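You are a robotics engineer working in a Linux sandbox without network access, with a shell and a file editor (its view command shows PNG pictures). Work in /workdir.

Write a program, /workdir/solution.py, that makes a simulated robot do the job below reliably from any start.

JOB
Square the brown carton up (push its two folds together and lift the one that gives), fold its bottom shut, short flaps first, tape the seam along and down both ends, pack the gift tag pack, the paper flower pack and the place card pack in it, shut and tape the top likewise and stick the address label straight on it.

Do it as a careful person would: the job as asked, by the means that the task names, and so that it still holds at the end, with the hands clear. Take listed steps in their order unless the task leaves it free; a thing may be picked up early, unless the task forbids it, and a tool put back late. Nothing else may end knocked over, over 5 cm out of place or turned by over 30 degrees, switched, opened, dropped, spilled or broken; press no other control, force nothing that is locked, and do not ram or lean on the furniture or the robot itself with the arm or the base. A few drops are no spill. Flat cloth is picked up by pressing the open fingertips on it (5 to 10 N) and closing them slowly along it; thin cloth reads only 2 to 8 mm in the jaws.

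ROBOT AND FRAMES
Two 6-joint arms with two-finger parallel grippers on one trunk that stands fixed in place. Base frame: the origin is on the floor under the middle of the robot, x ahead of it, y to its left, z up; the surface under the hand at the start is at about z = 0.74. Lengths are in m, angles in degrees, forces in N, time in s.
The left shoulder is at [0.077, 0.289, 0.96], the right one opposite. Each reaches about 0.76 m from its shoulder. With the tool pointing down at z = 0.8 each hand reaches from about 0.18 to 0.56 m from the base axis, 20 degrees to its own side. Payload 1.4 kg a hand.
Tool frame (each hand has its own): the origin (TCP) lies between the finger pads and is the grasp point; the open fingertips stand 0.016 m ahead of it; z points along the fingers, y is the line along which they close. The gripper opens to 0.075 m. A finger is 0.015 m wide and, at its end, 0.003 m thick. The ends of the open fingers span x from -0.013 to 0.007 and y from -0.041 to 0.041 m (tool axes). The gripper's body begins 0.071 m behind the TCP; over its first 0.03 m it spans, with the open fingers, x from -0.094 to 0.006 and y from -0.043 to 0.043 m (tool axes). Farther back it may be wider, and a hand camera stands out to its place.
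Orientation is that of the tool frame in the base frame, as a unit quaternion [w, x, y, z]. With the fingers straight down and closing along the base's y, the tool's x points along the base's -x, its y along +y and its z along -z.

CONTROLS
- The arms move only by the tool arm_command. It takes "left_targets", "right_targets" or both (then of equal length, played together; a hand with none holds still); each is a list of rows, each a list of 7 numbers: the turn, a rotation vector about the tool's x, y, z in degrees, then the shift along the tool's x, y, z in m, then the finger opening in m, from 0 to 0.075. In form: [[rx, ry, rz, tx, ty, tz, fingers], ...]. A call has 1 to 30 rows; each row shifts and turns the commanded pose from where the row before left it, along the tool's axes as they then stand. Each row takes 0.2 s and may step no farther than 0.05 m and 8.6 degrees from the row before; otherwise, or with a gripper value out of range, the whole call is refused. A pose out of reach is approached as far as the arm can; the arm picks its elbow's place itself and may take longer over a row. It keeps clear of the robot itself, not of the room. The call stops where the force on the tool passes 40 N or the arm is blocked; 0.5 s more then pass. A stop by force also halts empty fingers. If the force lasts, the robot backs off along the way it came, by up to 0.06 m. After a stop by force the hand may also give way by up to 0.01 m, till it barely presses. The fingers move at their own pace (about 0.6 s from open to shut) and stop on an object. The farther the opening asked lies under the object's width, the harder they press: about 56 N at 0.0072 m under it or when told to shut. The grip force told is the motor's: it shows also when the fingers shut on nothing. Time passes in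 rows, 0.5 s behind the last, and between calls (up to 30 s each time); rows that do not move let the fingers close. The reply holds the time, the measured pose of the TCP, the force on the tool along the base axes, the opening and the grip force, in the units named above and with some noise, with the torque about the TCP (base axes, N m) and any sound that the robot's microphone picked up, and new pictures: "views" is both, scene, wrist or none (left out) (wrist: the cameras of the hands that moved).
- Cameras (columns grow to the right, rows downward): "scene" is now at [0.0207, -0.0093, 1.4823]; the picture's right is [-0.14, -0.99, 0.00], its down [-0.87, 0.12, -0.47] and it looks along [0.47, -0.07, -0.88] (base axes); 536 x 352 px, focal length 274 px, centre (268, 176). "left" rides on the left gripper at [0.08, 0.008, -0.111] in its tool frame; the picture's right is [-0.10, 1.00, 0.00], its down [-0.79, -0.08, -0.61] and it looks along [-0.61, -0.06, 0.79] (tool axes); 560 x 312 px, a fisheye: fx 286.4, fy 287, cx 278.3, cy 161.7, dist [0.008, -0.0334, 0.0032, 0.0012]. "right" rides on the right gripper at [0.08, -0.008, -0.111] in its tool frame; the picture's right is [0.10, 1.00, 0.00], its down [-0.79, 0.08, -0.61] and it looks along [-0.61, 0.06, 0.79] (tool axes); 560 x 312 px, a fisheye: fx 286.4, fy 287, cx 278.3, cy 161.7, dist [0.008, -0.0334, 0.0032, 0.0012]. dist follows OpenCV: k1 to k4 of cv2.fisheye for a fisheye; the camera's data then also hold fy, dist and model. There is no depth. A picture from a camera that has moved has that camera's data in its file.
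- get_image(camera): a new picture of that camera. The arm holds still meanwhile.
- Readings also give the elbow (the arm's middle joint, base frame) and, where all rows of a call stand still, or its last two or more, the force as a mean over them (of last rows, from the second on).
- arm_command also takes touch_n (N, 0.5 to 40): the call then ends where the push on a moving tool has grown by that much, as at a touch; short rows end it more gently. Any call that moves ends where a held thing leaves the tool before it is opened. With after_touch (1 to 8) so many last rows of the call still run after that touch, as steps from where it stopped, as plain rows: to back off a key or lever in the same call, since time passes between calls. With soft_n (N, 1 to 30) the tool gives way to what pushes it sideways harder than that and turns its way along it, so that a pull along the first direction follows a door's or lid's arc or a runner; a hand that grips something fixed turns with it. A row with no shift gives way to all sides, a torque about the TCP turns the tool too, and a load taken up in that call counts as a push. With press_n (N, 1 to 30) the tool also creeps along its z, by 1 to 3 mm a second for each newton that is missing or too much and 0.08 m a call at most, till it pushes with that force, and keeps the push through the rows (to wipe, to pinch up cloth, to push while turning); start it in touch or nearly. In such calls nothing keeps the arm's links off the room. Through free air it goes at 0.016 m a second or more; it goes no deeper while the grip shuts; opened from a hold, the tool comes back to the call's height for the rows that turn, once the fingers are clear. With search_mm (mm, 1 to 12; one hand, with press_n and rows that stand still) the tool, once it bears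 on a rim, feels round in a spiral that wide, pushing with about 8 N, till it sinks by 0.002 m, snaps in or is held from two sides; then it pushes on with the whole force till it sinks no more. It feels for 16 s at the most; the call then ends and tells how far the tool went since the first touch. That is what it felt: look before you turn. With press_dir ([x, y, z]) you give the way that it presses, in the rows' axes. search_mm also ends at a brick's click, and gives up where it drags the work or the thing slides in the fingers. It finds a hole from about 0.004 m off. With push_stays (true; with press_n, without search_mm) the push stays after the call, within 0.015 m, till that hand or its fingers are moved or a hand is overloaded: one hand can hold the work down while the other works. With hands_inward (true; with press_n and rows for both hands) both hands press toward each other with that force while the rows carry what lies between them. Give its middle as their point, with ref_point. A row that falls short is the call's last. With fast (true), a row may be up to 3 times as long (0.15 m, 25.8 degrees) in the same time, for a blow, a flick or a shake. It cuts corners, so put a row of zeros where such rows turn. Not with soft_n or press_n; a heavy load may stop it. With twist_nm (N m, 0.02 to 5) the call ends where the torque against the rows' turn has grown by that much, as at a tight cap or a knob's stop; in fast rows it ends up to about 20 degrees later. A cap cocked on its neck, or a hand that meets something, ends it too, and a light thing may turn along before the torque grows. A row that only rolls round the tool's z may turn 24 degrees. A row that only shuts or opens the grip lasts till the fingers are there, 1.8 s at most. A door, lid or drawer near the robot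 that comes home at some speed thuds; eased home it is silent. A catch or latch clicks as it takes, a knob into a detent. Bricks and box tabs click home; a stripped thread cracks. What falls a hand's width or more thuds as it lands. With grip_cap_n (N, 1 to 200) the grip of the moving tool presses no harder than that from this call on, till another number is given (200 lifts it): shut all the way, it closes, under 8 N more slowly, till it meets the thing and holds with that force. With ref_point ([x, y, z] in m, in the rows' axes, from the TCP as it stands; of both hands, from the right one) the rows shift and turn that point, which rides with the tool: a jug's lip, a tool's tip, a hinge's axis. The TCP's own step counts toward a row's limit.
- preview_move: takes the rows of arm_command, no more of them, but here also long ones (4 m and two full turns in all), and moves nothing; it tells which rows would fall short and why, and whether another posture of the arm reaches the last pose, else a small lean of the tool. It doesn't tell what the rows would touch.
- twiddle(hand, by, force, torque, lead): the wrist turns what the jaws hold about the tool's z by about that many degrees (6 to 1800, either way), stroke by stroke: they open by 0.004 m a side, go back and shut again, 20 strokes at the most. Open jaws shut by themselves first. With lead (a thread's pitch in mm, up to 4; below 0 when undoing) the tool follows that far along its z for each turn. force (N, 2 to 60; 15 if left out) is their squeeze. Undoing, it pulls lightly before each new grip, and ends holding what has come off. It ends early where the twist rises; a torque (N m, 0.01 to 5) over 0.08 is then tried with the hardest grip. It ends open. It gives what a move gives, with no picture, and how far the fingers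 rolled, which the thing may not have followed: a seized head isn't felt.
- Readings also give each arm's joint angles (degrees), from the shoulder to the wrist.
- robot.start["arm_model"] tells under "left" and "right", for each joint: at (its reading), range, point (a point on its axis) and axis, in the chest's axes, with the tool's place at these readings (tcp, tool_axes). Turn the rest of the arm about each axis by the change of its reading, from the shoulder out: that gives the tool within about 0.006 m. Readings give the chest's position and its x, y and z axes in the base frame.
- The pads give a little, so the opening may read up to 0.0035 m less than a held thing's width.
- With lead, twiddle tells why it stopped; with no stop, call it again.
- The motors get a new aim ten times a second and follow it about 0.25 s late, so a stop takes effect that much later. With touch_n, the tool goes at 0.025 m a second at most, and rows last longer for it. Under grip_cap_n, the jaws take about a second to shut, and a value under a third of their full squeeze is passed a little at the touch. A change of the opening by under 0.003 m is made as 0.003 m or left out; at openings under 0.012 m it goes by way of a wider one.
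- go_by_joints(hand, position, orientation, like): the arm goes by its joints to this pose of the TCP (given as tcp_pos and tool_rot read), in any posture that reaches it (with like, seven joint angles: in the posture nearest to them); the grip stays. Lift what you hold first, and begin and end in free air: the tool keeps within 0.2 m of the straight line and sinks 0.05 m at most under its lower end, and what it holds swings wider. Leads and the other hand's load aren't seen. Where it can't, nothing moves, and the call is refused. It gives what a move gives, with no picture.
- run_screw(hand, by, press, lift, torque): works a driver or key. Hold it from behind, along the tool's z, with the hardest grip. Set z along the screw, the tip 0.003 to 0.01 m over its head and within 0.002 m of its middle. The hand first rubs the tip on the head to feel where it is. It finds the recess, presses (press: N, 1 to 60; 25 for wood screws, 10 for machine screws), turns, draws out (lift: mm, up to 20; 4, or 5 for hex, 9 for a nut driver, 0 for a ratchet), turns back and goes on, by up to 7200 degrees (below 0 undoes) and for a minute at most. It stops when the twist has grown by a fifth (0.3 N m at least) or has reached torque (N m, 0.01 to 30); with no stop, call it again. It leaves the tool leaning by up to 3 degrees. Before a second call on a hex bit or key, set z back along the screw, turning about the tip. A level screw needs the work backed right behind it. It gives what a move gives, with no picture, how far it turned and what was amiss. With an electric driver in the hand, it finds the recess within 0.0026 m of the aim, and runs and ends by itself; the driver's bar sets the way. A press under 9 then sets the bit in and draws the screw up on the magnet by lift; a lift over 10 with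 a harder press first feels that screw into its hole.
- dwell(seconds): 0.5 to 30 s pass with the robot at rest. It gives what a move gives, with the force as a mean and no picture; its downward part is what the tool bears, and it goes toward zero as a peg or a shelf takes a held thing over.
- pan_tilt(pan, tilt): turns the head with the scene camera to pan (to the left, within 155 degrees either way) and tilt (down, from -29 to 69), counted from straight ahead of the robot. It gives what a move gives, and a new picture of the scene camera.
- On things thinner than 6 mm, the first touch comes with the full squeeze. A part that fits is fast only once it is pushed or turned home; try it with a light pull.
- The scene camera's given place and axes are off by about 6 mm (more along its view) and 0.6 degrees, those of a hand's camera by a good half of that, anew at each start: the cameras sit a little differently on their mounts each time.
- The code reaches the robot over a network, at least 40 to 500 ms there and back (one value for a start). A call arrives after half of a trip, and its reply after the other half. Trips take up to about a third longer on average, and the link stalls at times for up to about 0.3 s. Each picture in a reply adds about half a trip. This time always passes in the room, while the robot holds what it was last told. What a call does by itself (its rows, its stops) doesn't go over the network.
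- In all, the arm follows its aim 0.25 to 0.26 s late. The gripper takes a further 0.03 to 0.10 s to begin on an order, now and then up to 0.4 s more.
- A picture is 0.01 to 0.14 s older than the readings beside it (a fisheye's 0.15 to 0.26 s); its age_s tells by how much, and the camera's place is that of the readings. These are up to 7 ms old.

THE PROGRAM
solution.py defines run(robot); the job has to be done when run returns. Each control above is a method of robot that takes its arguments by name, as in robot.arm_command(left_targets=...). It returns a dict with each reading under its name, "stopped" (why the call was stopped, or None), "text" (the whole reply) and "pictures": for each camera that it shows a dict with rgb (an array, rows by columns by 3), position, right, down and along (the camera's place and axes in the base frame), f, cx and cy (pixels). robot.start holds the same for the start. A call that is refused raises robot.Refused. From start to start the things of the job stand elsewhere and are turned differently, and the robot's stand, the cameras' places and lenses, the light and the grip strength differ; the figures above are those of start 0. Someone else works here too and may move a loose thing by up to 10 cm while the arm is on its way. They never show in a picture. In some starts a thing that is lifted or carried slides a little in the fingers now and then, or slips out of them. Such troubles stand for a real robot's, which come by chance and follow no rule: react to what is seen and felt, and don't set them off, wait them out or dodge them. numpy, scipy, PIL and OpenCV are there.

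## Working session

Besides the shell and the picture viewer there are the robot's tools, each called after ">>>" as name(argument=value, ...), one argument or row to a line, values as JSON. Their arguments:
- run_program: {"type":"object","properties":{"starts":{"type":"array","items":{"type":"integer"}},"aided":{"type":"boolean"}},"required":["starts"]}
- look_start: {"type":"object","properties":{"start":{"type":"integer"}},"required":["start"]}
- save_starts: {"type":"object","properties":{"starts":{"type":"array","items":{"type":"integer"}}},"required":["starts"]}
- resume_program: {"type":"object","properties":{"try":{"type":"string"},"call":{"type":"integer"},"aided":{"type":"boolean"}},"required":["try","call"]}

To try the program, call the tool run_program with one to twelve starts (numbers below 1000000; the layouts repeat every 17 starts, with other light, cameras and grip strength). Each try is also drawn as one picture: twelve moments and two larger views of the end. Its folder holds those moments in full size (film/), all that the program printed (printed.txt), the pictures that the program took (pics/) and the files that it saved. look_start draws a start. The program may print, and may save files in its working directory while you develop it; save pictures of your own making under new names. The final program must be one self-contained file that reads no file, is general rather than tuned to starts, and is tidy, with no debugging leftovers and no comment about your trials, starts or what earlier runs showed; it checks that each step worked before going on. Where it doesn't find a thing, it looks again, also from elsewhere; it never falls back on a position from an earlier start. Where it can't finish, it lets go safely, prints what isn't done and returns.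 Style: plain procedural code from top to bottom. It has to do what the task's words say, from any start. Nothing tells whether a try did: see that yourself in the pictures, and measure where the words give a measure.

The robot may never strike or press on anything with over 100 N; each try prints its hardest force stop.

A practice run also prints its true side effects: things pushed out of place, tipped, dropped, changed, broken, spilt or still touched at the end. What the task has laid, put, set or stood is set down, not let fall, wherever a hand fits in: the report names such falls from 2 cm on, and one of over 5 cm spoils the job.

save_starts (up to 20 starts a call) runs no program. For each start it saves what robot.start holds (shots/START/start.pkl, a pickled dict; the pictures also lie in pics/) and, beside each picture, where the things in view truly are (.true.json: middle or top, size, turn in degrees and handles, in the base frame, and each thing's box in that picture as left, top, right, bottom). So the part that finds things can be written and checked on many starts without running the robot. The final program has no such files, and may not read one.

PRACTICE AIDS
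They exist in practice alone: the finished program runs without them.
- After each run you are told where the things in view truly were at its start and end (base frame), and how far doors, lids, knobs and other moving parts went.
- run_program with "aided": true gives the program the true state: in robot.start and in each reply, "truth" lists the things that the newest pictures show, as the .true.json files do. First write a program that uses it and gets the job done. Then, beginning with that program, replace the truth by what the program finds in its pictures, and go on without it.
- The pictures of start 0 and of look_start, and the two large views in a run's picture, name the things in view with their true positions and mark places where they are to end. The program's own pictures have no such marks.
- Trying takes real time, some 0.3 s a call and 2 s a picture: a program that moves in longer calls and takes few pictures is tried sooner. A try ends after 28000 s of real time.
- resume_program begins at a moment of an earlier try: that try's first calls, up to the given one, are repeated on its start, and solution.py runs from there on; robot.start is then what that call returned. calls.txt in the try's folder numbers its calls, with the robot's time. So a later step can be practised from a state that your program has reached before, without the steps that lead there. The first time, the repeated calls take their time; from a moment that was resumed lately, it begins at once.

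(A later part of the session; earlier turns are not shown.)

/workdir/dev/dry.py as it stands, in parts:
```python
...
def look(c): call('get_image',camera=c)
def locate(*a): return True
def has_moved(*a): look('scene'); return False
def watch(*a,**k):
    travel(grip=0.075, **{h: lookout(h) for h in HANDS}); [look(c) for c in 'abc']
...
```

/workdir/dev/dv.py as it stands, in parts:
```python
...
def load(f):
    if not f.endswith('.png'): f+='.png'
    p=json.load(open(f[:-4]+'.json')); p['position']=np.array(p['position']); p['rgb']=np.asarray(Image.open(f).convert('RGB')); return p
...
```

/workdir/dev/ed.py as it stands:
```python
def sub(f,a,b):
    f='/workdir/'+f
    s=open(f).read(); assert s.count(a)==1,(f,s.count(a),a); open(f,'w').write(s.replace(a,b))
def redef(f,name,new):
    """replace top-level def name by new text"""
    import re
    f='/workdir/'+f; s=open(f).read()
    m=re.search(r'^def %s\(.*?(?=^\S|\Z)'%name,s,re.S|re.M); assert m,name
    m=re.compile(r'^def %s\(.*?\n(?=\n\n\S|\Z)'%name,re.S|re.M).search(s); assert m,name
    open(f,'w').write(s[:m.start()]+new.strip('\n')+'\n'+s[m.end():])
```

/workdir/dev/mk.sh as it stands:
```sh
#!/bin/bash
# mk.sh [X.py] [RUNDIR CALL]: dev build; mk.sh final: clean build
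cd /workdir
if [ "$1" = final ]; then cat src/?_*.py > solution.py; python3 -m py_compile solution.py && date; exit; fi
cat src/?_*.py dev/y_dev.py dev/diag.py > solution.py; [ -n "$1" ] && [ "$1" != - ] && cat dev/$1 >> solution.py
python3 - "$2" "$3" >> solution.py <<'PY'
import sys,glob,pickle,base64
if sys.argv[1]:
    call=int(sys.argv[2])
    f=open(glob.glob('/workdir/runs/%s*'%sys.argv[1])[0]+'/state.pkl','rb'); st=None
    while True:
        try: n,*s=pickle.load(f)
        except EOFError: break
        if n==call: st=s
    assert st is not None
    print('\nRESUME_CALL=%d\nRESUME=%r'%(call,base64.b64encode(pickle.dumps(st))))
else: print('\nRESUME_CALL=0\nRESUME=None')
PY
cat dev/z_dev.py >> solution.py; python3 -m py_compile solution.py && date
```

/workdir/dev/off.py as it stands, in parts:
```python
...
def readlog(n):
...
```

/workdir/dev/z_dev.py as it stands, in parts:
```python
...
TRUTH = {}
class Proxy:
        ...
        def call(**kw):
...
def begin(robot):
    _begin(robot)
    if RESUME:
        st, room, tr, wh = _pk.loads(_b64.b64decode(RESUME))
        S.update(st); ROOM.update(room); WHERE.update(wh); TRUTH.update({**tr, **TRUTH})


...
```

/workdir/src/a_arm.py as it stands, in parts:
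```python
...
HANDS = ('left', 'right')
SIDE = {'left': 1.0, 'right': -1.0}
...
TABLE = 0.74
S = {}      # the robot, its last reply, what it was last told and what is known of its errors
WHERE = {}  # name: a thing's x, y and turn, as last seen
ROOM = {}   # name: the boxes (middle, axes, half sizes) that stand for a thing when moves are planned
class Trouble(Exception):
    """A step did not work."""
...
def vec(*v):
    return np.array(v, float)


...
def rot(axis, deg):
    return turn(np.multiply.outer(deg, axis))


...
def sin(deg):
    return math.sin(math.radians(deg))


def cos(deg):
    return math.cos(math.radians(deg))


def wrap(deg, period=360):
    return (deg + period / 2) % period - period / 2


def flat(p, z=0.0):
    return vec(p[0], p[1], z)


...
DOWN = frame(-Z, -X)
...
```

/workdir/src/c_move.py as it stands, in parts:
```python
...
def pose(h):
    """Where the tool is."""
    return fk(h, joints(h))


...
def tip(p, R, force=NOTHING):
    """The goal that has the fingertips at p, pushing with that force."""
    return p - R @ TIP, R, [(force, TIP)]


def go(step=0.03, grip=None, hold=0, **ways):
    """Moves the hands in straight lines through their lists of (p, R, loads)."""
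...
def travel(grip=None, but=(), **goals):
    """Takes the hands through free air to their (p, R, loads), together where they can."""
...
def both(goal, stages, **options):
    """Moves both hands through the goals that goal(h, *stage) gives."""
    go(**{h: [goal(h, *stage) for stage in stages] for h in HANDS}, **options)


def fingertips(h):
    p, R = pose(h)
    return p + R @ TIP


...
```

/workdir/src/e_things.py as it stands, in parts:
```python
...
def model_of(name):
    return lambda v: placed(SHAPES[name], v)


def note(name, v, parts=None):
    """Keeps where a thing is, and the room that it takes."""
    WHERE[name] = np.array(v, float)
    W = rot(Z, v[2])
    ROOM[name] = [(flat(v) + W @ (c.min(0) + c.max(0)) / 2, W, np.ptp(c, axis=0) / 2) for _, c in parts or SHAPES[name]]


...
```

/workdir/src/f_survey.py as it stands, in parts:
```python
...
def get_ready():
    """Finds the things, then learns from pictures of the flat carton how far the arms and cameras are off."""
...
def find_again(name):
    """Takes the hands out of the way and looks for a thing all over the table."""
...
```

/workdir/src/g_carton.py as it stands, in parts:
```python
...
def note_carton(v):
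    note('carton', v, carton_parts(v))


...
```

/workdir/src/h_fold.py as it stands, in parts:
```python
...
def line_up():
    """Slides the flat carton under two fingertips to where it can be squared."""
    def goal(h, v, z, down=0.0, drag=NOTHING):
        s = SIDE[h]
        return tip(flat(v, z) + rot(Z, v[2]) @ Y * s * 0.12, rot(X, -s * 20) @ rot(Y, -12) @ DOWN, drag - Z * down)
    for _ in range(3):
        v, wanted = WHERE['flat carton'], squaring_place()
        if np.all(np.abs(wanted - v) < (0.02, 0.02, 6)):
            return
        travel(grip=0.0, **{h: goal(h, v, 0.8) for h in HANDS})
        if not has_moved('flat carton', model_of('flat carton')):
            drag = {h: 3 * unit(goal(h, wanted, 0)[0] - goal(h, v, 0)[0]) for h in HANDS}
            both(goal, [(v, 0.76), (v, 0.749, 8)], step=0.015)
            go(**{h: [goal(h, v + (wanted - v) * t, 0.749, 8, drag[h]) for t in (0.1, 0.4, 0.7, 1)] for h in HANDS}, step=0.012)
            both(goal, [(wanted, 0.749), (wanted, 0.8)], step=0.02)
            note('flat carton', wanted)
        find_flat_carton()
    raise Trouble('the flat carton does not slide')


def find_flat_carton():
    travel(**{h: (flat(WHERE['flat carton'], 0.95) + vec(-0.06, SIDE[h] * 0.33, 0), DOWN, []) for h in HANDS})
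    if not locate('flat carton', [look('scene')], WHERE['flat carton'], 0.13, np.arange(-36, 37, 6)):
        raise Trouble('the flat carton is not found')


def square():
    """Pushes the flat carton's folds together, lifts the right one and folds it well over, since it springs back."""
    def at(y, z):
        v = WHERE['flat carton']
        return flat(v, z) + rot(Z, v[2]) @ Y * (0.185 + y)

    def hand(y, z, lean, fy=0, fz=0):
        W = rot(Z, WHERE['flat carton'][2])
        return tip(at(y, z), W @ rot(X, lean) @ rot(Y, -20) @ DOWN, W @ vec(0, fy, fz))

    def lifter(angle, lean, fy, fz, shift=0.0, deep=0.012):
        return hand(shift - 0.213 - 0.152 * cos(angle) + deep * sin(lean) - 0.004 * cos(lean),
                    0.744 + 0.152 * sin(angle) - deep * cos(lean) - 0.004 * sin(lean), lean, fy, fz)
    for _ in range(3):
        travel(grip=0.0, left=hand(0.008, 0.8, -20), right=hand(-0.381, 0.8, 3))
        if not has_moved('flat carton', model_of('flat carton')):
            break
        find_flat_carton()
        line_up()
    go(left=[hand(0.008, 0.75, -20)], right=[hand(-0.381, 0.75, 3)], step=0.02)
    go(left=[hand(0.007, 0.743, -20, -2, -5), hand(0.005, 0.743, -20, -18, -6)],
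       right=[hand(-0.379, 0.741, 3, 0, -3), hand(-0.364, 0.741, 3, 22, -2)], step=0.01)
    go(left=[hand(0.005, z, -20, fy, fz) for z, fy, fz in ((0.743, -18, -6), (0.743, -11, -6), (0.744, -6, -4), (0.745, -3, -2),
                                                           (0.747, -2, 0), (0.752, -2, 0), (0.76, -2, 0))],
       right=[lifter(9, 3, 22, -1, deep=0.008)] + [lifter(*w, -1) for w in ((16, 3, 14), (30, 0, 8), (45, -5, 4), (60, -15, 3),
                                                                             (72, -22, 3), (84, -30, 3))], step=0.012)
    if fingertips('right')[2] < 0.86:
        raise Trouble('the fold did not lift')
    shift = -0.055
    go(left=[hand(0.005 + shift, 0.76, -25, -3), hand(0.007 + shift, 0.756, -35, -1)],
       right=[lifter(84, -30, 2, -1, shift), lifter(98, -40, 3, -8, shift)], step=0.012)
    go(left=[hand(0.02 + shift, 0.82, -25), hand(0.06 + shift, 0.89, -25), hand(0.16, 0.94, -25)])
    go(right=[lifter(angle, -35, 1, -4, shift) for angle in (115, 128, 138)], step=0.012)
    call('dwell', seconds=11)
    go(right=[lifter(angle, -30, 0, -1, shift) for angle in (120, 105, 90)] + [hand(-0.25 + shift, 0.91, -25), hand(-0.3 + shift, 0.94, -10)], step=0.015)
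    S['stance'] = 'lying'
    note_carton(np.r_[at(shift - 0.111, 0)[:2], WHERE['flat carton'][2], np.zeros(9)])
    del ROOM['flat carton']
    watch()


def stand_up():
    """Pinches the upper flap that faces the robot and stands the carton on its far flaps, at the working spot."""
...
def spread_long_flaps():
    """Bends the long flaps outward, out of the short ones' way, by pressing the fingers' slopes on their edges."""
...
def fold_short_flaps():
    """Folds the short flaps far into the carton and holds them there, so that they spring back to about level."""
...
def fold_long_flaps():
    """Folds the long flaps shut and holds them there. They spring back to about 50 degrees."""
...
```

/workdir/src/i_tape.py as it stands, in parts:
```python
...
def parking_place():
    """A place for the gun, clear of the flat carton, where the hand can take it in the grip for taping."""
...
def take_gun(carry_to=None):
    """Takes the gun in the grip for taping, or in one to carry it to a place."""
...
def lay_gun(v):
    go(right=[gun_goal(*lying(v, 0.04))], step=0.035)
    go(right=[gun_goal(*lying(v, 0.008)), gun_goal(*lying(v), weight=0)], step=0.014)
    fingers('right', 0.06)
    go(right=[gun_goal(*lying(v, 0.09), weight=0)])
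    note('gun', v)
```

```bash
cd /workdir; cat dev/off.py | head -30; python3 - <<'E'
exec(open('/workdir/dev/off.py').read())
L=readlog('067_start3')
e=L[-1]; print(e['reply']['text'][:900]); print(np.round(e['kw']['left_targets'],3))
E
```

```text
import json, glob, pickle, os, time
for _f in sorted(glob.glob('/workdir/src/?_*.py')): exec(compile(open(_f).read(),_f,'exec'))
from PIL import Image
np.set_printoptions(precision=4, suppress=True, linewidth=200)
def reset():
    S.clear(); ROOM.clear(); WHERE.clear()
    S.update(errors=dict.fromkeys(HANDS,AS_READ), load={h: np.zeros((0, 4)) for h in HANDS}, colours={}, mount={c: np.zeros(6) for c in ('scene',)+HANDS}, grip=dict.fromkeys(HANDS,0.075), sounds=[])
reset()
def rd(n): return glob.glob('/workdir/runs/%s*'%n)[0]
def readlog(n):
    f=open(rd(n)+'/log.pkl','rb'); L=[]
    while True:
        try: L.append(pickle.load(f))
        except EOFError: break
    for a,b in zip(L,L[1:]): b['reply']={**{k:v for k,v in a['reply'].items() if k!='truth'},**b['reply']}
    files={}
    for g in sorted(glob.glob(rd(n)+'/pics/*.png')):
        b=os.path.basename(g)
        if not b.startswith('000_'): files.setdefault(b[:-4].split('_')[1],[]).append(g)
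    for c in files:
        E=[e for e in L if c in e['pics']]
        for e,g in zip(E[::-1],files[c][::-1]): e['pics'][c]['file']=g
    return L
def picof(e,c=None):
    c=c or list(e['pics'])[0]
    p=dict(e['pics'][c]); p['rgb']=np.asarray(Image.open(p['file']).convert('RGB'))
    return develop(c,dict(e['reply'],pictures={c:p}))
def truth(e): return {t['name']:t for t in e['reply'].get('truth',[])}
def stateat(n,call):
    f=open(rd(n)+'/state.pkl','rb')
t: 181.1
left_tcp_pos: [0.3838, -0.0524, 0.7522]
left_tool_rot: [0.171, -0.033, 0.958, -0.226]
left_ft_force: [0.2, -0.3, 0.7]
left_ft_torque: [-0.06, -0.01, 0.02]
left_finger_gap: 0.0
left_gripper_force: 0.0
left_joint angles: [41.9, 43.4, 0.0, 107.2, -3.1, 85.1, 47.2]
left_elbow: [0.21, 0.166, 1.152]
right_tcp_pos: [0.3993, -0.47, 0.7568]
right_tool_rot: [0.165, 0.022, 0.965, 0.204]
right_ft_force: [0.3, 0.6, 0.6]
right_ft_torque: [-0.04, 0.06, 0.01]
right_finger_gap: 0.0
right_gripper_force: 37.0
right_joint angles: [-36.2, 44.8, 0.0, 98.1, 34.7, 59.7, -32.9]
right_elbow: [0.2259, -0.4219, 1.147]
left joints allow a turn about the tool's z of: [170.0, -70.0]
right joints allow a turn about the tool's z of: [160.0, -80.0]
chest position: [0.0, 0.0, 0.9599]
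chest axes: [[1.0, 0.0, 0.0], [0.0, 1.0, 0.0], [0.0, 0.0, 1.0]]
head pan, tilt: [-14.9, 60.1]
stops so far: 1, the hardest at 40 N

[[ 0.    -0.001  0.     0.005  0.007  0.013  0.   ]
 [ 0.    -0.001  0.     0.005  0.007  0.013  0.   ]
 [-2.662  1.371  0.197  0.011  0.016  0.008  0.   ]]
```

```bash
cd /workdir; cat > dev/r3.py <<'E'


def run(robot):
    begin(robot)
    def at(y, z):
        v = WHERE['flat carton']
        return flat(v, z) + rot(Z, v[2]) @ Y * (0.185 + y)

    def hand(y, z, lean, fy=0, fz=0):
        W = rot(Z, WHERE['flat carton'][2])
        return tip(at(y, z), W @ rot(X, lean) @ rot(Y, pitch) @ DOWN, W @ vec(0, fy, fz))
    def rep(tag):
        look('scene'); T = TRUTH
        l, r = fingertips('left'), fingertips('right')
        S['line'] = (tag, 'w', T['brown carton left wall']['now'], 't', T['brown carton']['tilt'], 'd %.0f z %.0f %.0f' % (np.linalg.norm(l - r) * 1000, l[2] * 1000 - 740, r[2] * 1000 - 740), 'F', *[round(S['reply'][h + '_ft_force'][k]) for h in HANDS for k in (1, 2)])
        return T['brown carton left wall']['now']
    for ll, lr, pitch in VARIANTS:
        travel(grip=0.0, left=hand(0.010, 0.77, ll), right=hand(-0.383, 0.77, lr))
        go(left=[hand(0.01, 0.753, ll), hand(0.01, 0.747, ll), hand(0.01, 0.741, ll), hand(0.01, 0.741, ll, 0, -3)], right=[hand(-0.383, 0.753, lr), hand(-0.383, 0.747, lr), hand(-0.383, 0.741, lr), hand(-0.383, 0.741, lr, 0, -3)], step=0.02)
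        try:
            for F, up in ((8, 0), (13, 0.015), (16, 0.015), (19, 0.015), (22, 0.015), (25, 0.015), (28, 0.015)):
                go(left=[hand(0.003 - F * 0.0003, 0.741, ll, -F, -4)], right=[hand(-0.373 + F * 0.0003, 0.741 + up, lr, F, 0 if up else -2)], step=0.01, hold=2)
                if up and rep((F, up)) > 4: break
        except Trouble as e:
            print(str(e)[:60])
        print(ll, lr, pitch, *S['line'])
        go(left=[hand(0.002, 0.744, ll, -5)], right=[hand(-0.374, 0.744, lr, 5)], step=0.008)
        go(left=[hand(0.008, 0.747, ll), hand(0.012, 0.77, ll)], right=[hand(-0.38, 0.747, lr), hand(-0.385, 0.77, lr)], step=0.02)
        locate('flat carton', [look('scene')], WHERE['flat carton'], 0.05, (-6, 0, 6))


VARIANTS = ((-27, 25, -20), (-27, 3, -20), (-20, 25, -20), (-20, -8, -20), (-20, 3, -8), (-35, 33, -20), (-35, 3, -20), (-8, 3, -20))
E
dev/mk.sh r3.py 066_start3 58
```

```text
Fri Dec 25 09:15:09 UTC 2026
```

>>> resume_program(
  try="066_start3",
  call=58,
  aided=true,
)

```text
start 3: the program ran to its end; ended at 246 s after 90 calls; force stops 1, the hardest at 40 N; side effects: none; picture: runs/068_start3/film.png
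truly, at the start (base frame, m): brown carton middle [0.323, -0.203, 0.742], turned -59.0 degrees; gift tag pack middle [0.259, 0.058, 0.752], turned -83.0 degrees; brown carton inside top [0.289, -0.223, 0.818], turned -59.0 degrees; paper flower pack middle [0.283, 0.206, 0.757], turned 104.0 degrees; place card pack middle [0.387, 0.127, 0.755], turned -81.0 degrees; address label middle [0.498, 0.131, 0.815], turned -94.0 degrees; brown carton left wall middle [0.305, -0.173, 0.748], turned to 2.0 degrees (shut 90.0, open 0.0); brown carton left bottom flap middle [0.236, -0.213, 0.748], turned to 0.0 degrees (shut 90.0, open 0.0); brown carton front bottom flap middle [0.251, -0.246, 0.742], turned to 0.0 degrees (shut 90.0, open 0.0); brown carton left top flap middle [0.374, -0.132, 0.748], turned to 0.0 degrees (shut 90.0, open 0.0); brown carton back wall middle [0.399, -0.332, 0.751], turned to 178.0 degrees (shut 90.0, open 0.0); brown carton front top flap middle [0.395, -0.16, 0.742], turned to 0.0 degrees (shut 90.0, open 0.0); brown carton back bottom flap middle [0.327, -0.375, 0.751], turned to 0.0 degrees (shut 90.0, open 0.0); brown carton back top flap middle [0.471, -0.289, 0.751], turned to 0.0 degrees (shut 90.0, open 0.0); label feeder middle [0.531, 0.129, 0.777], turned -94.0 degrees; blue tape gun middle [0.49, -0.538, 0.769], turned 11.0 degrees
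truly, at the end (base frame, m): brown carton middle [0.399, -0.368, 0.742], turned -77.0 degrees; gift tag pack middle [0.259, 0.058, 0.752], turned -83.0 degrees; brown carton inside top [0.36, -0.377, 0.818], turned -77.0 degrees; paper flower pack middle [0.283, 0.206, 0.757], turned 104.0 degrees; place card pack middle [0.387, 0.127, 0.755], turned -81.0 degrees; address label middle [0.498, 0.131, 0.815], turned -94.0 degrees; brown carton right wall middle [0.44, -0.549, 0.744], turned to 2.0 degrees (shut 90.0, open 0.0); blue tape gun middle [0.434, -0.735, 0.769], turned -10.0 degrees; brown carton back wall middle [0.432, -0.514, 0.751], turned to 178.0 degrees (shut 90.0, open 0.0); brown carton left top flap middle [0.469, -0.316, 0.748], turned to 0.1 degrees (shut 90.0, open 0.0); brown carton back top flap middle [0.514, -0.496, 0.751], turned to -0.0 degrees (shut 90.0, open 0.0); brown carton left wall middle [0.391, -0.334, 0.748], turned to 2.0 degrees (shut 90.0, open 0.0); brown carton right bottom flap middle [0.362, -0.566, 0.745], turned to 0.3 degrees (shut 90.0, open 0.0); brown carton back bottom flap middle [0.35, -0.533, 0.751], turned to 0.0 degrees (shut 90.0, open 0.0); brown carton front top flap middle [0.481, -0.35, 0.742], turned to 0.1 degrees (shut 90.0, open 0.0); brown carton left bottom flap middle [0.313, -0.352, 0.748], turned to 0.0 degrees (shut 90.0, open 0.0)
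truly, parts that move: brown carton left wall turns from 90 (shut) to 0 (open) degrees: 2 at the start, 2 to 2 on the way, 2 at the end; brown carton left bottom flap turns from 90 (shut) to 0 (open) degrees: 0 at the start, 0 to 0 on the way, 0 at the end; brown carton front bottom flap turns from 90 (shut) to 0 (open) degrees: 0 at the start, 0 to 0.2 on the way, 0.2 at the end; brown carton left top flap turns from 90 (shut) to 0 (open) degrees: 0 at the start, 0 to 0.1 on the way, 0.1 at the end; brown carton back wall turns from 90 (shut) to 0 (open) degrees: 178 at the start, 178 to 178 on the way, 178 at the end; brown carton front top flap turns from 90 (shut) to 0 (open) degrees: 0 at the start, 0 to 0.2 on the way, 0.1 at the end; brown carton back bottom flap turns from 90 (shut) to 0 (open) degrees: 0 at the start, 0 to 0.1 on the way, 0 at the end; brown carton back top flap turns from 90 (shut) to 0 (open) degrees: 0 at the start, 0 to 0.1 on the way, -0 at the end
stopped in row 3 (left hand): the force on the tool passed i
-27 25 -20 (25, 0.015) w 2.0 t 2 d 351 z 5 18 F 29 7 -27 1
-27 3 -20 (28, 0.015) w 2.0 t 0 d 150 z 92 45 F 1 0 -1 1
-20 25 -20 (28, 0.015) w 2.0 t 0 d 126 z 108 83 F 2 1 1 0
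-20 -8 -20 (28, 0.015) w 2.0 t 5 d 221 z 32 18 F 21 -4 -13 15
-20 3 -8 (28, 0.015) w 2.0 t 0 d 131 z 106 50 F 4 0 4 1
  #148 ['run:1208', 'run:1284'] right hand out of reach, approached as far as the arm can: row 3 (row 3: the arm can't take that pose from this posture; short by 0.023 m and 4.0 degr
EXC Trouble('a move is out of reach') [('run', 1208), ('travel', 366), ('play', 282)]
```

```bash
cd /workdir; python3 - <<'E'
import json,glob
seen={}
for f in sorted(glob.glob('shots/*/*true.json')+glob.glob('shots/*/pics/*true.json')):
    for t in json.load(open(f)) if isinstance(json.load(open(f)),list) else json.load(open(f)).get('things',[]):
        if 'carton' in t['name']: seen.setdefault(t['name'],t)
for n,t in sorted(seen.items()): print(n,{k:v for k,v in t.items() if k in('size','centre','yaw','axis','hinge','handles')})
E
python3 dev/v.py 068_start3 3 1 2>&1 | tail -3; cat dev/v.py
```

```text
brown carton {'centre': [0.417, -0.15, 0.742], 'size': [0.22, 0.091, 0.004], 'yaw': -90.0}
brown carton back bottom flap {'centre': [0.333, -0.3, 0.751], 'handles': [[0.303, -0.336, 0.751]], 'axis': [0.0, -1.0, 0.0]}
brown carton back top flap {'centre': [0.501, -0.3, 0.751], 'handles': [[0.531, -0.3, 0.751]], 'axis': [0.0, 1.0, 0.0]}
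brown carton back wall {'centre': [0.417, -0.3, 0.751], 'axis': [-1.0, 0.0, 0.0]}
brown carton front bottom flap {'centre': [0.333, -0.15, 0.742], 'handles': [[0.303, -0.114, 0.742]], 'axis': [0.0, 1.0, 0.0]}
brown carton front top flap {'centre': [0.501, -0.15, 0.742], 'handles': [[0.531, -0.15, 0.742]], 'axis': [0.0, -1.0, 0.0]}
brown carton inside {'size': [0.208, 0.138], 'yaw': -90.0}
brown carton left bottom flap {'centre': [0.337, -0.115, 0.748], 'handles': [[0.307, -0.139, 0.749]], 'axis': [0.0, -1.0, 0.03]}
brown carton left top flap {'centre': [0.497, -0.115, 0.748], 'handles': [[0.527, -0.115, 0.748]], 'axis': [0.0, 1.0, -0.03]}
brown carton left wall {'centre': [0.417, -0.115, 0.748], 'axis': [-1.0, 0.0, 0.0]}
brown carton right bottom flap {'centre': [0.342, -0.32, 0.744], 'handles': [[0.327, -0.285, 0.744]], 'axis': [0.46, 0.88, -0.03]}
carton leaflet {'centre': [0.677, -0.1, 0.873], 'size': [0.42, 0.193, 0.265], 'yaw': -90.0}
  File "/workdir/dev/v.py", line 29, in <module>
    w=max(i.width for i in ims); h=max(i.height for i in ims)
ValueError: max() iterable argument is empty
#!/usr/bin/env python3
"""v.py run cols scale sel... ; run = number or 'last'; sel = index into the sorted pictures (after the start's), a:b range, f<k> film; optional @x0,y0,x1,y1"""
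import sys, os, glob
from PIL import Image, ImageDraw
run, cols, sc = sys.argv[1], int(sys.argv[2]), float(sys.argv[3])
d = sorted(glob.glob('/workdir/runs/*'))[-1] if run=='last' else glob.glob("/workdir/runs/%s*"%(run if "_" in run else "%03d_"%int(run)))[0]
allp=[f for f in sorted(glob.glob(d+'/pics/*.png')) if not os.path.basename(f).startswith('000_')]
film=sorted(glob.glob(d+'/film/*.png'))
ims=[]
if os.path.exists('/workdir/pics/a.png'): os.remove('/workdir/pics/a.png')
for s in sys.argv[4:]:
    crop=None
    if '@' in s:
        s,c=s.split('@'); crop=[int(v) for v in c.split(',')]
    src=allp
    if s[0]=='f': src=film; s=s[1:]
    elif s[0] in 'slr':
        src=[f for f in allp if {'s':'scene','l':'left','r':'right'}[s[0]] in os.path.basename(f)]; s=s[1:]
    elif s[0]=='u':
        src=sorted(f for f in glob.glob(d+'/*.png')+glob.glob(d+'/*.jpg') if not f.endswith('film.png')); s=s[1:]
    fs = src[slice(*[int(v) if v else None for v in s.split(':')])] if ':' in s else [src[int(s)]]
    for f in fs:
        im=Image.open(f).convert('RGB')
        if crop: im=im.crop(crop)
        im=im.resize((int(im.width*sc),int(im.height*sc)),Image.LANCZOS)
        n=os.path.basename(f)[:-4]
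        dr=ImageDraw.Draw(im); dr.rectangle([0,0,6*len(n)+4,12],fill=(0,0,0)); dr.text((2,0),n,fill=(255,255,0))
        ims.append(im)
w=max(i.width for i in ims); h=max(i.height for i in ims)
rows=(len(ims)+cols-1)//cols
M=Image.new('RGB',(w*min(cols,len(ims)),h*rows))
for k,im in enumerate(ims): M.paste(im,((k%cols)*w,(k//cols)*h))
M.save('/workdir/pics/a.png'); print(d,len(allp),M.size)
```

```bash
cd /workdir
cat > dev/r3.py <<'E'


def run(robot):
    begin(robot)
    def hand(h, y, z, fy=0, fz=0, lean=22):
        v, s = WHERE['flat carton'], SIDE[h]
        W = rot(Z, v[2]); R = W @ rot(X, -s * lean) @ rot(Y, -20) @ DOWN
        c = vec(0.006, -s * 0.003, 0.016)
        return flat(v, z + dz[h]) + W @ Y * s * (0.185 + y) - R @ c, R, [(W @ vec(0, -s * fy, fz), c)]
    def corner(h):
        p, R = pose(h); return p + R @ vec(0.006, -SIDE[h] * 0.003, 0.016)
    def zz(): return [round(corner(h)[2] * 1000 - 740, 1) for h in HANDS]
    def rep(tag):
        look('scene'); T = TRUTH
        S['line'] = (tag, 'w', T['brown carton left wall']['now'], 't', T['brown carton']['tilt'], 'd %.0f' % (np.linalg.norm(corner('left') - corner('right')) * 1000), zz(), 'F', *[round(S['reply'][h + '_ft_force'][k]) for h in HANDS for k in (1, 2)])
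        return T['brown carton left wall']['now']
    dz = dict.fromkeys(HANDS, 0.0)
    travel(grip=0.0, **{h: hand(h, 0.015, 0.765) for h in HANDS})
    print('free', zz())
    both(hand, [(0.015, 0.75), (0.015, 0.738)], step=0.006)
    print('table', zz(), [S['reply'][h + '_ft_force'] for h in HANDS])
    both(hand, [(0.015, 0.736)], step=0.006)
    print('table', zz(), [S['reply'][h + '_ft_force'] for h in HANDS])
    floor = {h: corner(h)[2] - 0.0022 for h in HANDS}
    for hl, hr in ((3.5, 10), (2, 10), (3.5, 12), (5.5, 8)):
        H = {'left': hl / 1000, 'right': hr / 1000}
        both(hand, [(0.012, 0.76)], step=0.01)
        go(**{h: [hand(h, 0.008, floor[h] + H[h])] for h in HANDS}, step=0.01)
        a = zz()
        for h in HANDS: dz[h] -= corner(h)[2] - floor[h] - H[h]
        go(**{h: [hand(h, 0.0, floor[h] + H[h]), hand(h, -0.002, floor[h] + H[h], 4)] for h in HANDS}, step=0.006)
        print('H', hl, hr, a, zz())
        try:
            for F in (6, 9, 12, 15, 18):
                go(**{h: [hand(h, -F * 0.0004, floor[h] + H[h] + 0.015 * (h == 'right'), F, -2 * (h == 'left'))] for h in HANDS}, step=0.01, hold=1)
                if rep(F) > 4: break
        except Trouble as e:
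            print(str(e)[:60])
        print(*S['line'])
        go(**{h: [hand(h, 0, floor[h] + H[h], 3), hand(h, 0.012, floor[h] + H[h] + 0.002)] for h in HANDS}, step=0.008)
        locate('flat carton', [look('scene')], WHERE['flat carton'], 0.05, (-6, 0, 6))
E
dev/mk.sh r3.py 066_start3 58
```

```text
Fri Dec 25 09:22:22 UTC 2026
```

>>> resume_program(
  try="066_start3",
  call=58,
  aided=true,
)

```text
start 3: the program ran to its end; ended at 179 s after 55 calls; force stops 0; side effects: none; picture: runs/069_start3/film.png
truly, at the start (base frame, m): brown carton middle [0.323, -0.203, 0.742], turned -59.0 degrees; gift tag pack middle [0.259, 0.058, 0.752], turned -83.0 degrees; brown carton inside top [0.289, -0.223, 0.818], turned -59.0 degrees; paper flower pack middle [0.283, 0.206, 0.757], turned 104.0 degrees; place card pack middle [0.387, 0.127, 0.755], turned -81.0 degrees; address label middle [0.498, 0.131, 0.815], turned -94.0 degrees; brown carton left wall middle [0.305, -0.173, 0.748], turned to 2.0 degrees (shut 90.0, open 0.0); brown carton left bottom flap middle [0.236, -0.213, 0.748], turned to 0.0 degrees (shut 90.0, open 0.0); brown carton front bottom flap middle [0.251, -0.246, 0.742], turned to 0.0 degrees (shut 90.0, open 0.0); brown carton left top flap middle [0.374, -0.132, 0.748], turned to 0.0 degrees (shut 90.0, open 0.0); brown carton back wall middle [0.399, -0.332, 0.751], turned to 178.0 degrees (shut 90.0, open 0.0); brown carton front top flap middle [0.395, -0.16, 0.742], turned to 0.0 degrees (shut 90.0, open 0.0); brown carton back bottom flap middle [0.327, -0.375, 0.751], turned to 0.0 degrees (shut 90.0, open 0.0); brown carton back top flap middle [0.471, -0.289, 0.751], turned to 0.0 degrees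 (shut 90.0, open 0.0); label feeder middle [0.531, 0.129, 0.777], turned -94.0 degrees; blue tape gun middle [0.49, -0.538, 0.769], turned 11.0 degrees
truly, at the end (base frame, m): brown carton middle [0.387, -0.182, 0.742], turned -87.0 degrees; gift tag pack middle [0.259, 0.058, 0.752], turned -83.0 degrees; brown carton inside top [0.347, -0.184, 0.818], turned -87.0 degrees; paper flower pack middle [0.283, 0.206, 0.757], turned 104.0 degrees; place card pack middle [0.387, 0.127, 0.755], turned -81.0 degrees; address label middle [0.498, 0.131, 0.815], turned -94.0 degrees; brown carton left wall middle [0.385, -0.147, 0.748], turned to 2.0 degrees (shut 90.0, open 0.0); brown carton right wall middle [0.398, -0.367, 0.744], turned to 2.0 degrees (shut 90.0, open 0.0); blue tape gun middle [0.41, -0.595, 0.769], turned 31.0 degrees; brown carton left bottom flap middle [0.305, -0.152, 0.748], turned to 0.0 degrees (shut 90.0, open 0.0); brown carton left top flap middle [0.464, -0.142, 0.748], turned to 0.0 degrees (shut 90.0, open 0.0); brown carton right bottom flap middle [0.318, -0.372, 0.744], turned to 0.0 degrees (shut 90.0, open 0.0); brown carton back wall middle [0.396, -0.332, 0.751], turned to 178.0 degrees (shut 90.0, open 0.0); brown carton back top flap middle [0.479, -0.327, 0.751], turned to 0.0 degrees (shut 90.0, open 0.0); brown carton front bottom flap middle [0.303, -0.187, 0.742], turned to 0.1 degrees (shut 90.0, open 0.0); brown carton front top flap middle [0.47, -0.177, 0.742], turned to 0.1 degrees (shut 90.0, open 0.0)
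truly, parts that move: brown carton left wall turns from 90 (shut) to 0 (open) degrees: 2 at the start, 2 to 7.9 on the way, 2 at the end; brown carton left bottom flap turns from 90 (shut) to 0 (open) degrees: 0 at the start, 0 to 0 on the way, 0 at the end; brown carton front bottom flap turns from 90 (shut) to 0 (open) degrees: 0 at the start, 0 to 0.1 on the way, 0.1 at the end; brown carton left top flap turns from 90 (shut) to 0 (open) degrees: 0 at the start, 0 to 0 on the way, 0 at the end; brown carton back wall turns from 90 (shut) to 0 (open) degrees: 178 at the start, 172.1 to 178 on the way, 178 at the end; brown carton front top flap turns from 90 (shut) to 0 (open) degrees: 0 at the start, 0 to 0.1 on the way, 0.1 at the end; brown carton back bottom flap turns from 90 (shut) to 0 (open) degrees: 0 at the start, 0 to 0 on the way, 0 at the end; brown carton back top flap turns from 90 (shut) to 0 (open) degrees: 0 at the start, 0 to 0 on the way, 0 at the end
free [np.float64(25.5), np.float64(26.2)]
table [np.float64(-0.8), np.float64(1.0)] [[0.3, 0.0, 2.6], [-2.9, 0.6, 6.8]]
table [np.float64(-1.3), np.float64(0.6)] [[-2.1, 3.3, 7.7], [-2.3, 0.9, 8.8]]
H 3.5 10 [np.float64(0.3), np.float64(9.5)] [np.float64(2.1), np.float64(8.1)]
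18 w 2.1 t 3 d 348 [np.float64(4.4), np.float64(22.2)] F 24 5 -20 -1
H 2 10 [np.float64(-1.1), np.float64(7.4)] [np.float64(-0.6), np.float64(9.4)]
12 w 7.5 t 0 d 354 [np.float64(0.9), np.float64(23.6)] F 15 8 -13 0
H 3.5 12 [np.float64(0.5), np.float64(10.1)] [np.float64(2.2), np.float64(10.6)]
12 w 7.9 t 0 d 353 [np.float64(2.9), np.float64(25.7)] F 18 4 -14 -1
H 5.5 8 [np.float64(2.0), np.float64(7.3)] [np.float64(3.5), np.float64(6.3)]
18 w 2.1 t 2 d 349 [np.float64(5.0), np.float64(20.9)] F 23 5 -21 0
```

```bash
cd /workdir; python3 - <<'E'
exec(open('dev/ed.py').read())
redef('src/h_fold.py','find_flat_carton','''
def find_flat_carton():
    travel(**{h: (flat(WHERE['flat carton'], 0.92) + vec(-0.07, SIDE[h] * 0.3, 0), rot(Y, -20) @ DOWN, []) for h in HANDS})
    if not locate('flat carton', [look('scene')], WHERE['flat carton'], 0.13, np.arange(-36, 37, 6)):
        find_again('flat carton')
        note('flat carton', np.r_[WHERE['flat carton'][:2], wrap(WHERE['flat carton'][2], 180)])


def reach_folds(goal):
    """Brings the hands to goal(h) over the flat carton's folds, and makes sure that it is still there."""
    for _ in range(3):
        travel(grip=0.0, **{h: goal(h) for h in HANDS})
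        if not has_moved('flat carton', model_of('flat carton')):
            return
        find_flat_carton()
        line_up()
    raise Trouble('the flat carton does not stay in its place')


def ease_creases(heights, push):
    """Pushes the folds together and lifts the right one half way, once. Tells whether it gave.

    A flat carton gives only to a push along the plane between its two layers, so the fingers' corners are set at these heights."""
    corner = {h: vec(0.006, -SIDE[h] * 0.003, 0.016) for h in HANDS}
    level = dict.fromkeys(HANDS, TABLE)

    def goal(h, out, up=None, angle=2.0, force=0.0):
        v, s = WHERE['flat carton'], SIDE[h]
        W = rot(Z, v[2])
        R = W @ rot(X, -s * 22) @ rot(Y, -20) @ DOWN
        y, z = (0.185, 0.0) if h == 'left' else (0.035 + 0.15 * cos(angle), 0.15 * (sin(angle) - sin(2)))
        at = flat(v, level[h] + z + (heights[h] if up is None else up)) + W @ Y * s * (y + out - 0.0003 * force)
        return at - R @ corner[h], R, [(W @ vec(0, -s * force, -0.12 * force * (s > 0)), corner[h])]

    def place(h):
        return pose(h)[0] + pose(h)[1] @ corner[h]

    def span():
        return np.linalg.norm(place('left') - place('right'))
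    reach_folds(lambda h: goal(h, 0.016, 0.045))
    both(goal, [(0.016, 0.014)], step=0.016)
    both(goal, [(0.016, -0.005)], step=0.0065)
    table = {h: place(h)[2] + 0.28 * (place(h)[2] - TABLE + 0.005) - 0.0022 for h in HANDS}
    level.update(table)
    both(goal, [(0.016, 0.016), (0.016,), (0.007,)], step=0.008)
    level.update({h: 2 * table[h] + heights[h] - place(h)[2] for h in HANDS})
    both(goal, [(0.0,), (-0.001, None, 2, 4)], step=0.005)
    gave = False
    if span() > 0.353:
        arc = [(0.0, None, angle, force) for angle, force in ((2, push), (8, push), (14, push - 2), (22, 12), (32, 8), (46, 5))]
        both(goal, arc, step=0.01)
        gave = 0.33 < span() < 0.355
        if gave:
            call('dwell', seconds=3)
        both(goal, [(0.0, None, angle, 4) for angle in (32, 18, 6)], step=0.016)
    both(goal, [(0.016, 0.013), (0.016, 0.05)], step=0.016)
    return gave
''')
redef('src/h_fold.py','square','''
def square():
    """Pushes the flat carton's folds together, lifts the right one and folds it well over, since it springs back."""
    def at(y, z):
        v = WHERE['flat carton']
        return flat(v, z) + rot(Z, v[2]) @ Y * (0.185 + y)

    def hand(y, z, lean, fy=0, fz=0):
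        W = rot(Z, WHERE['flat carton'][2])
        return tip(at(y, z), W @ rot(X, lean) @ rot(Y, -20) @ DOWN, W @ vec(0, fy, fz))

    def lifter(angle, lean, fy, fz, shift=0.0, deep=0.012):
        return hand(shift - 0.213 - 0.152 * cos(angle) + deep * sin(lean) - 0.004 * cos(lean),
                    0.744 + 0.152 * sin(angle) - deep * cos(lean) - 0.004 * sin(lean), lean, fy, fz)
    for left, right, push in ((3, 11, 18), (2, 9.7, 21), (3.5, 12.3, 21), (2, 11, 23), (3, 8.5, 23)):
        line_up()
        if ease_creases({'left': left / 1000, 'right': right / 1000}, push):
            break
        find_flat_carton()
    else:
        raise Trouble('neither fold of the carton gives')
    reach_folds(lambda h: hand(0.012, 0.79, -20) if h == 'left' else hand(-0.385, 0.79, 3))
    go(left=[hand(0.012, 0.753, -20)], right=[hand(-0.385, 0.753, 3)], step=0.02)
    go(left=[hand(0.01, 0.744, -20), hand(0.005, 0.743, -20, -3, -3), hand(0.005, 0.743, -20, -12, -6)],
       right=[hand(-0.383, 0.744, 3), hand(-0.374, 0.744, 3, 3), hand(-0.367, 0.744, 3, 14, -1)], step=0.007)
    go(left=[hand(0.005, z, -20, fy, fz) for z, fy, fz in ((0.743, -12, -6), (0.743, -10, -6), (0.744, -6, -4), (0.745, -3, -2),
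                                                           (0.747, -2, 0), (0.752, -2, 0), (0.76, -2, 0))],
       right=[lifter(9, 3, 14, -1, deep=0.008)] + [lifter(*w, -1) for w in ((16, 3, 12), (30, 0, 8), (45, -5, 4), (60, -15, 3),
                                                                             (72, -22, 3), (84, -30, 3))], step=0.012)
    shift = -0.055
    go(left=[hand(0.005 + shift, 0.76, -25, -3), hand(0.007 + shift, 0.756, -35, -1)],
       right=[lifter(84, -30, 2, -1, shift), lifter(98, -40, 3, -8, shift)], step=0.012)
    go(left=[hand(0.02 + shift, 0.82, -25), hand(0.06 + shift, 0.89, -25), hand(0.16, 0.94, -25)])
    go(right=[lifter(angle, -35, 1, -4, shift) for angle in (115, 128, 138)], step=0.012)
    call('dwell', seconds=11)
    go(right=[lifter(angle, -30, 0, -1, shift) for angle in (120, 105, 90)] + [hand(-0.25 + shift, 0.91, -25), hand(-0.3 + shift, 0.94, -10)], step=0.015)
    S['stance'] = 'lying'
    note_carton(np.r_[at(shift - 0.111, 0)[:2], WHERE['flat carton'][2], np.zeros(9)])
    del ROOM['flat carton']
    watch()
''')
sub('src/h_fold.py',"""            both(goal, [(v, 0.76), (v, 0.749, 8)], step=0.015)
""","""            both(goal, [(v, 0.765)], step=0.018)
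            both(goal, [(v, 0.749), (v, 0.749, 4), (v, 0.749, 8)], step=0.008)
""")
E
cat > dev/r1.py <<'E'


_ease = ease_creases
def ease_creases(*a):
    r = _ease(*a); look('scene')
    print('#%d ease' % S['robot'].n, r, 'wall', TRUTH['brown carton left wall']['now'])
    return r


def run(robot):
    begin(robot)
    get_ready()
    park = parking_place()
    take_gun(park)
    lay_gun(park)
    square()
    stand_up()
    spread_long_flaps()
    watch(flaps=[8, 8] + [3] * 6)
    print('deep', fold_short_flaps())
    watch()
    print('shut', fold_long_flaps())
    watch(flaps=[8, 8] + [3] * 6)
E
dev/mk.sh r1.py; cat dev/dry.py
```

```text
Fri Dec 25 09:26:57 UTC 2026
# dry run: mock robot, no vision. usage: exec this, then dry(k, fn)
exec(open('/workdir/dev/off.py').read())
import sys
class Mock:
    def __init__(s,k):
        s.start=pickle.load(open('/workdir/shots/%d/start.pkl'%k,'rb')); s.t=0; s.n=0
        s.P={h:fk(h,joints(h,s.start),AS_READ) for h in HANDS}; s.g=dict.fromkeys(HANDS,0.075)
    def rep(s):
        r={'stopped':None,'text':'','t':s.t}; s.n+=1
        for h in HANDS:
            x,y,z,w=Rotation.from_matrix(s.P[h][1]).as_quat()
            r.update({h+'_tcp_pos':s.P[h][0],h+'_tool_rot':[w,x,y,z],h+'_finger_gap':max(s.g[h],MOCKGAP.get(h,0.002)),h+'_ft_force':[0,0,0],h+'_gripper_force':50})
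        return r
    def arm_command(s,**kw):
        for h in HANDS:
            rows=kw.get(h+'_targets',[])
            assert len(rows)<=30
            for r in rows:
                r=np.array(r); assert np.linalg.norm(r[:3])<=8.6 and np.linalg.norm(r[3:6])<=0.05 and 0<=r[6]<=0.075,r
                p,R=s.P[h]; s.P[h]=(p+R@r[3:6],R@turn(r[:3])); s.g[h]=r[6]
            if rows: n=len(rows)
        s.t+=0.2*n+0.8
        return s.rep()
    def dwell(s,seconds): s.t+=seconds+0.3; return s.rep()
    def get_image(s,camera): s.t+=0.45; return s.rep()
MOCKGAP={}; STAT={}
def who():
    fr=sys._getframe(2)
    while fr.f_code.co_name in ('go','both','travel','approach','<dictcomp>','<listcomp>','<genexpr>','play','fingers','order_for','_play','_order','within_reach'): fr=fr.f_back
    return fr.f_code.co_name
def stat(key,v):
    d=STAT.setdefault(key,{}); 
    if K not in d or v[0]<d[K][0]: d[K]=v
_order0,_play0=order_for,play
def order_for(h,p,R,loads):
    return _order0(h,p,R,loads)
_reach0=within_reach
def within_reach(h,p,R,pivot,low=JOINT_LOW,high=JOINT_HIGH):
    q=_reach0(h,p,R,pivot,low,high); m=np.minimum(q-low,high-q); j=m.argmin(); P,Q=fk(h,q); e=np.linalg.norm(P+Q@pivot-p-R@pivot)*1000
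    stat((who(),h,'lee'),(-round(float(np.linalg.norm(rotvec(R.T@Q)))),'J%d%s%s'%(j+1,'-' if q[j]-low[j]<high[j]-q[j] else '+','!%d'%e if e>2 else '')))
    return q
def play(ways,grips=None,hold=0,**o):
    w=who()
    for h,way in ways.items():
        m,r=balls(h,way,(grips or {}).get(h)); m,r=m[:,3:],r[3:]
        for name in ROOM:
            if 'carton' not in name and not (name in DRYBUT.get(w,())): stat((w,h,'room'),(round(1000*min(float((outside(m,b)-r).min()) for b in ROOM[name])),name[:6]))
        stat((w,h,'room'),(round(1000*float((outside(m,ROBOT_PLATE)-r).min())),'plate'))
    n=len(way); stat((w,'both','arms'),(round(1000*float(arm_gap({h:ways.get(h,np.tile(S['told'][h],(n,1))) for h in HANDS}).min())),''))
    return _play0(ways,grips,hold,**o)
DRYBUT={}
def look(c): call('get_image',camera=c)
def locate(*a): return True
def has_moved(*a): look('scene'); return False
def watch(*a,**k):
    travel(grip=0.075, **{h: lookout(h) for h in HANDS}); [look(c) for c in 'abc']
GUNS={10:(0.52,-0.64,5),11:(0.54,-0.56,0),14:(0.49,-0.58,10),15:(0.36,-0.41,0),16:(0.48,-0.55,25)}
def dry(k,fn):
    global K
    K=k; reset(); T=LAY[k]; begin(Mock(k))
    c=T['brown carton']; note('flat carton',np.r_[(flat(c['centre'])-rot(Z,c['yaw']+90)@Y*0.075)[:2],c['yaw']+90])
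    g=T.get('blue tape gun'); g=(*g['centre'][:2],g['yaw']) if g else GUNS[k]
    note('gun',np.r_[(flat(g)+rot(Z,g[2])@vec(0.141,-0.05,0))[:2],g[2]])
    t=T['address label']; note('feeder',np.r_[(flat(t['centre'])+rot(Z,t['yaw']+90)@X*0.033)[:2],t['yaw']+90])
    for n in PACKS: note(n,np.r_[T[n]['centre'][:2],wrap(T[n]['yaw'],180)])
    far, edge = max(0.58, WHERE['flat carton'][0] + 0.21), WHERE['feeder'][1] - 0.08
    ROOM['beyond'] = [(vec(far + 0.14, edge - 0.3, 0.835), rot(Y, 23), vec(0.09, 0.3, 0.19)),
                      (vec(WHERE['feeder'][0] + 0.35, 0.3, TABLE), np.eye(3), vec(0.2, 0.3, 0.09)),
                      (vec(0.4, min(-0.77, WHERE['gun'][1] - 0.3) - 0.1, 1), np.eye(3), vec(1, 0.1, 1))]
    S['told']={h:ik(h,*AWAY[h][:2]) for h in HANDS}; S['aim']=dict(AWAY); S['robot'].P={h:AWAY[h][:2] for h in HANDS}
    try: fn()
    except Trouble as e:
        import traceback; print(k,'TROUBLE',e,[(f.name,f.lineno) for f in traceback.extract_tb(e.__traceback__)][1:4])
    return round(S['robot'].t)
def summary(lee=-3,room=15,arms=15):
    for key,d in STAT.items():
        bad={k:v for k,v in d.items() if v[0]<{'lee':lee,'room':room,'arms':arms}[key[2]]}
        if bad: print(*key,' '.join('%d:%d%s'%(k,*v) for k,v in bad.items()))
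```

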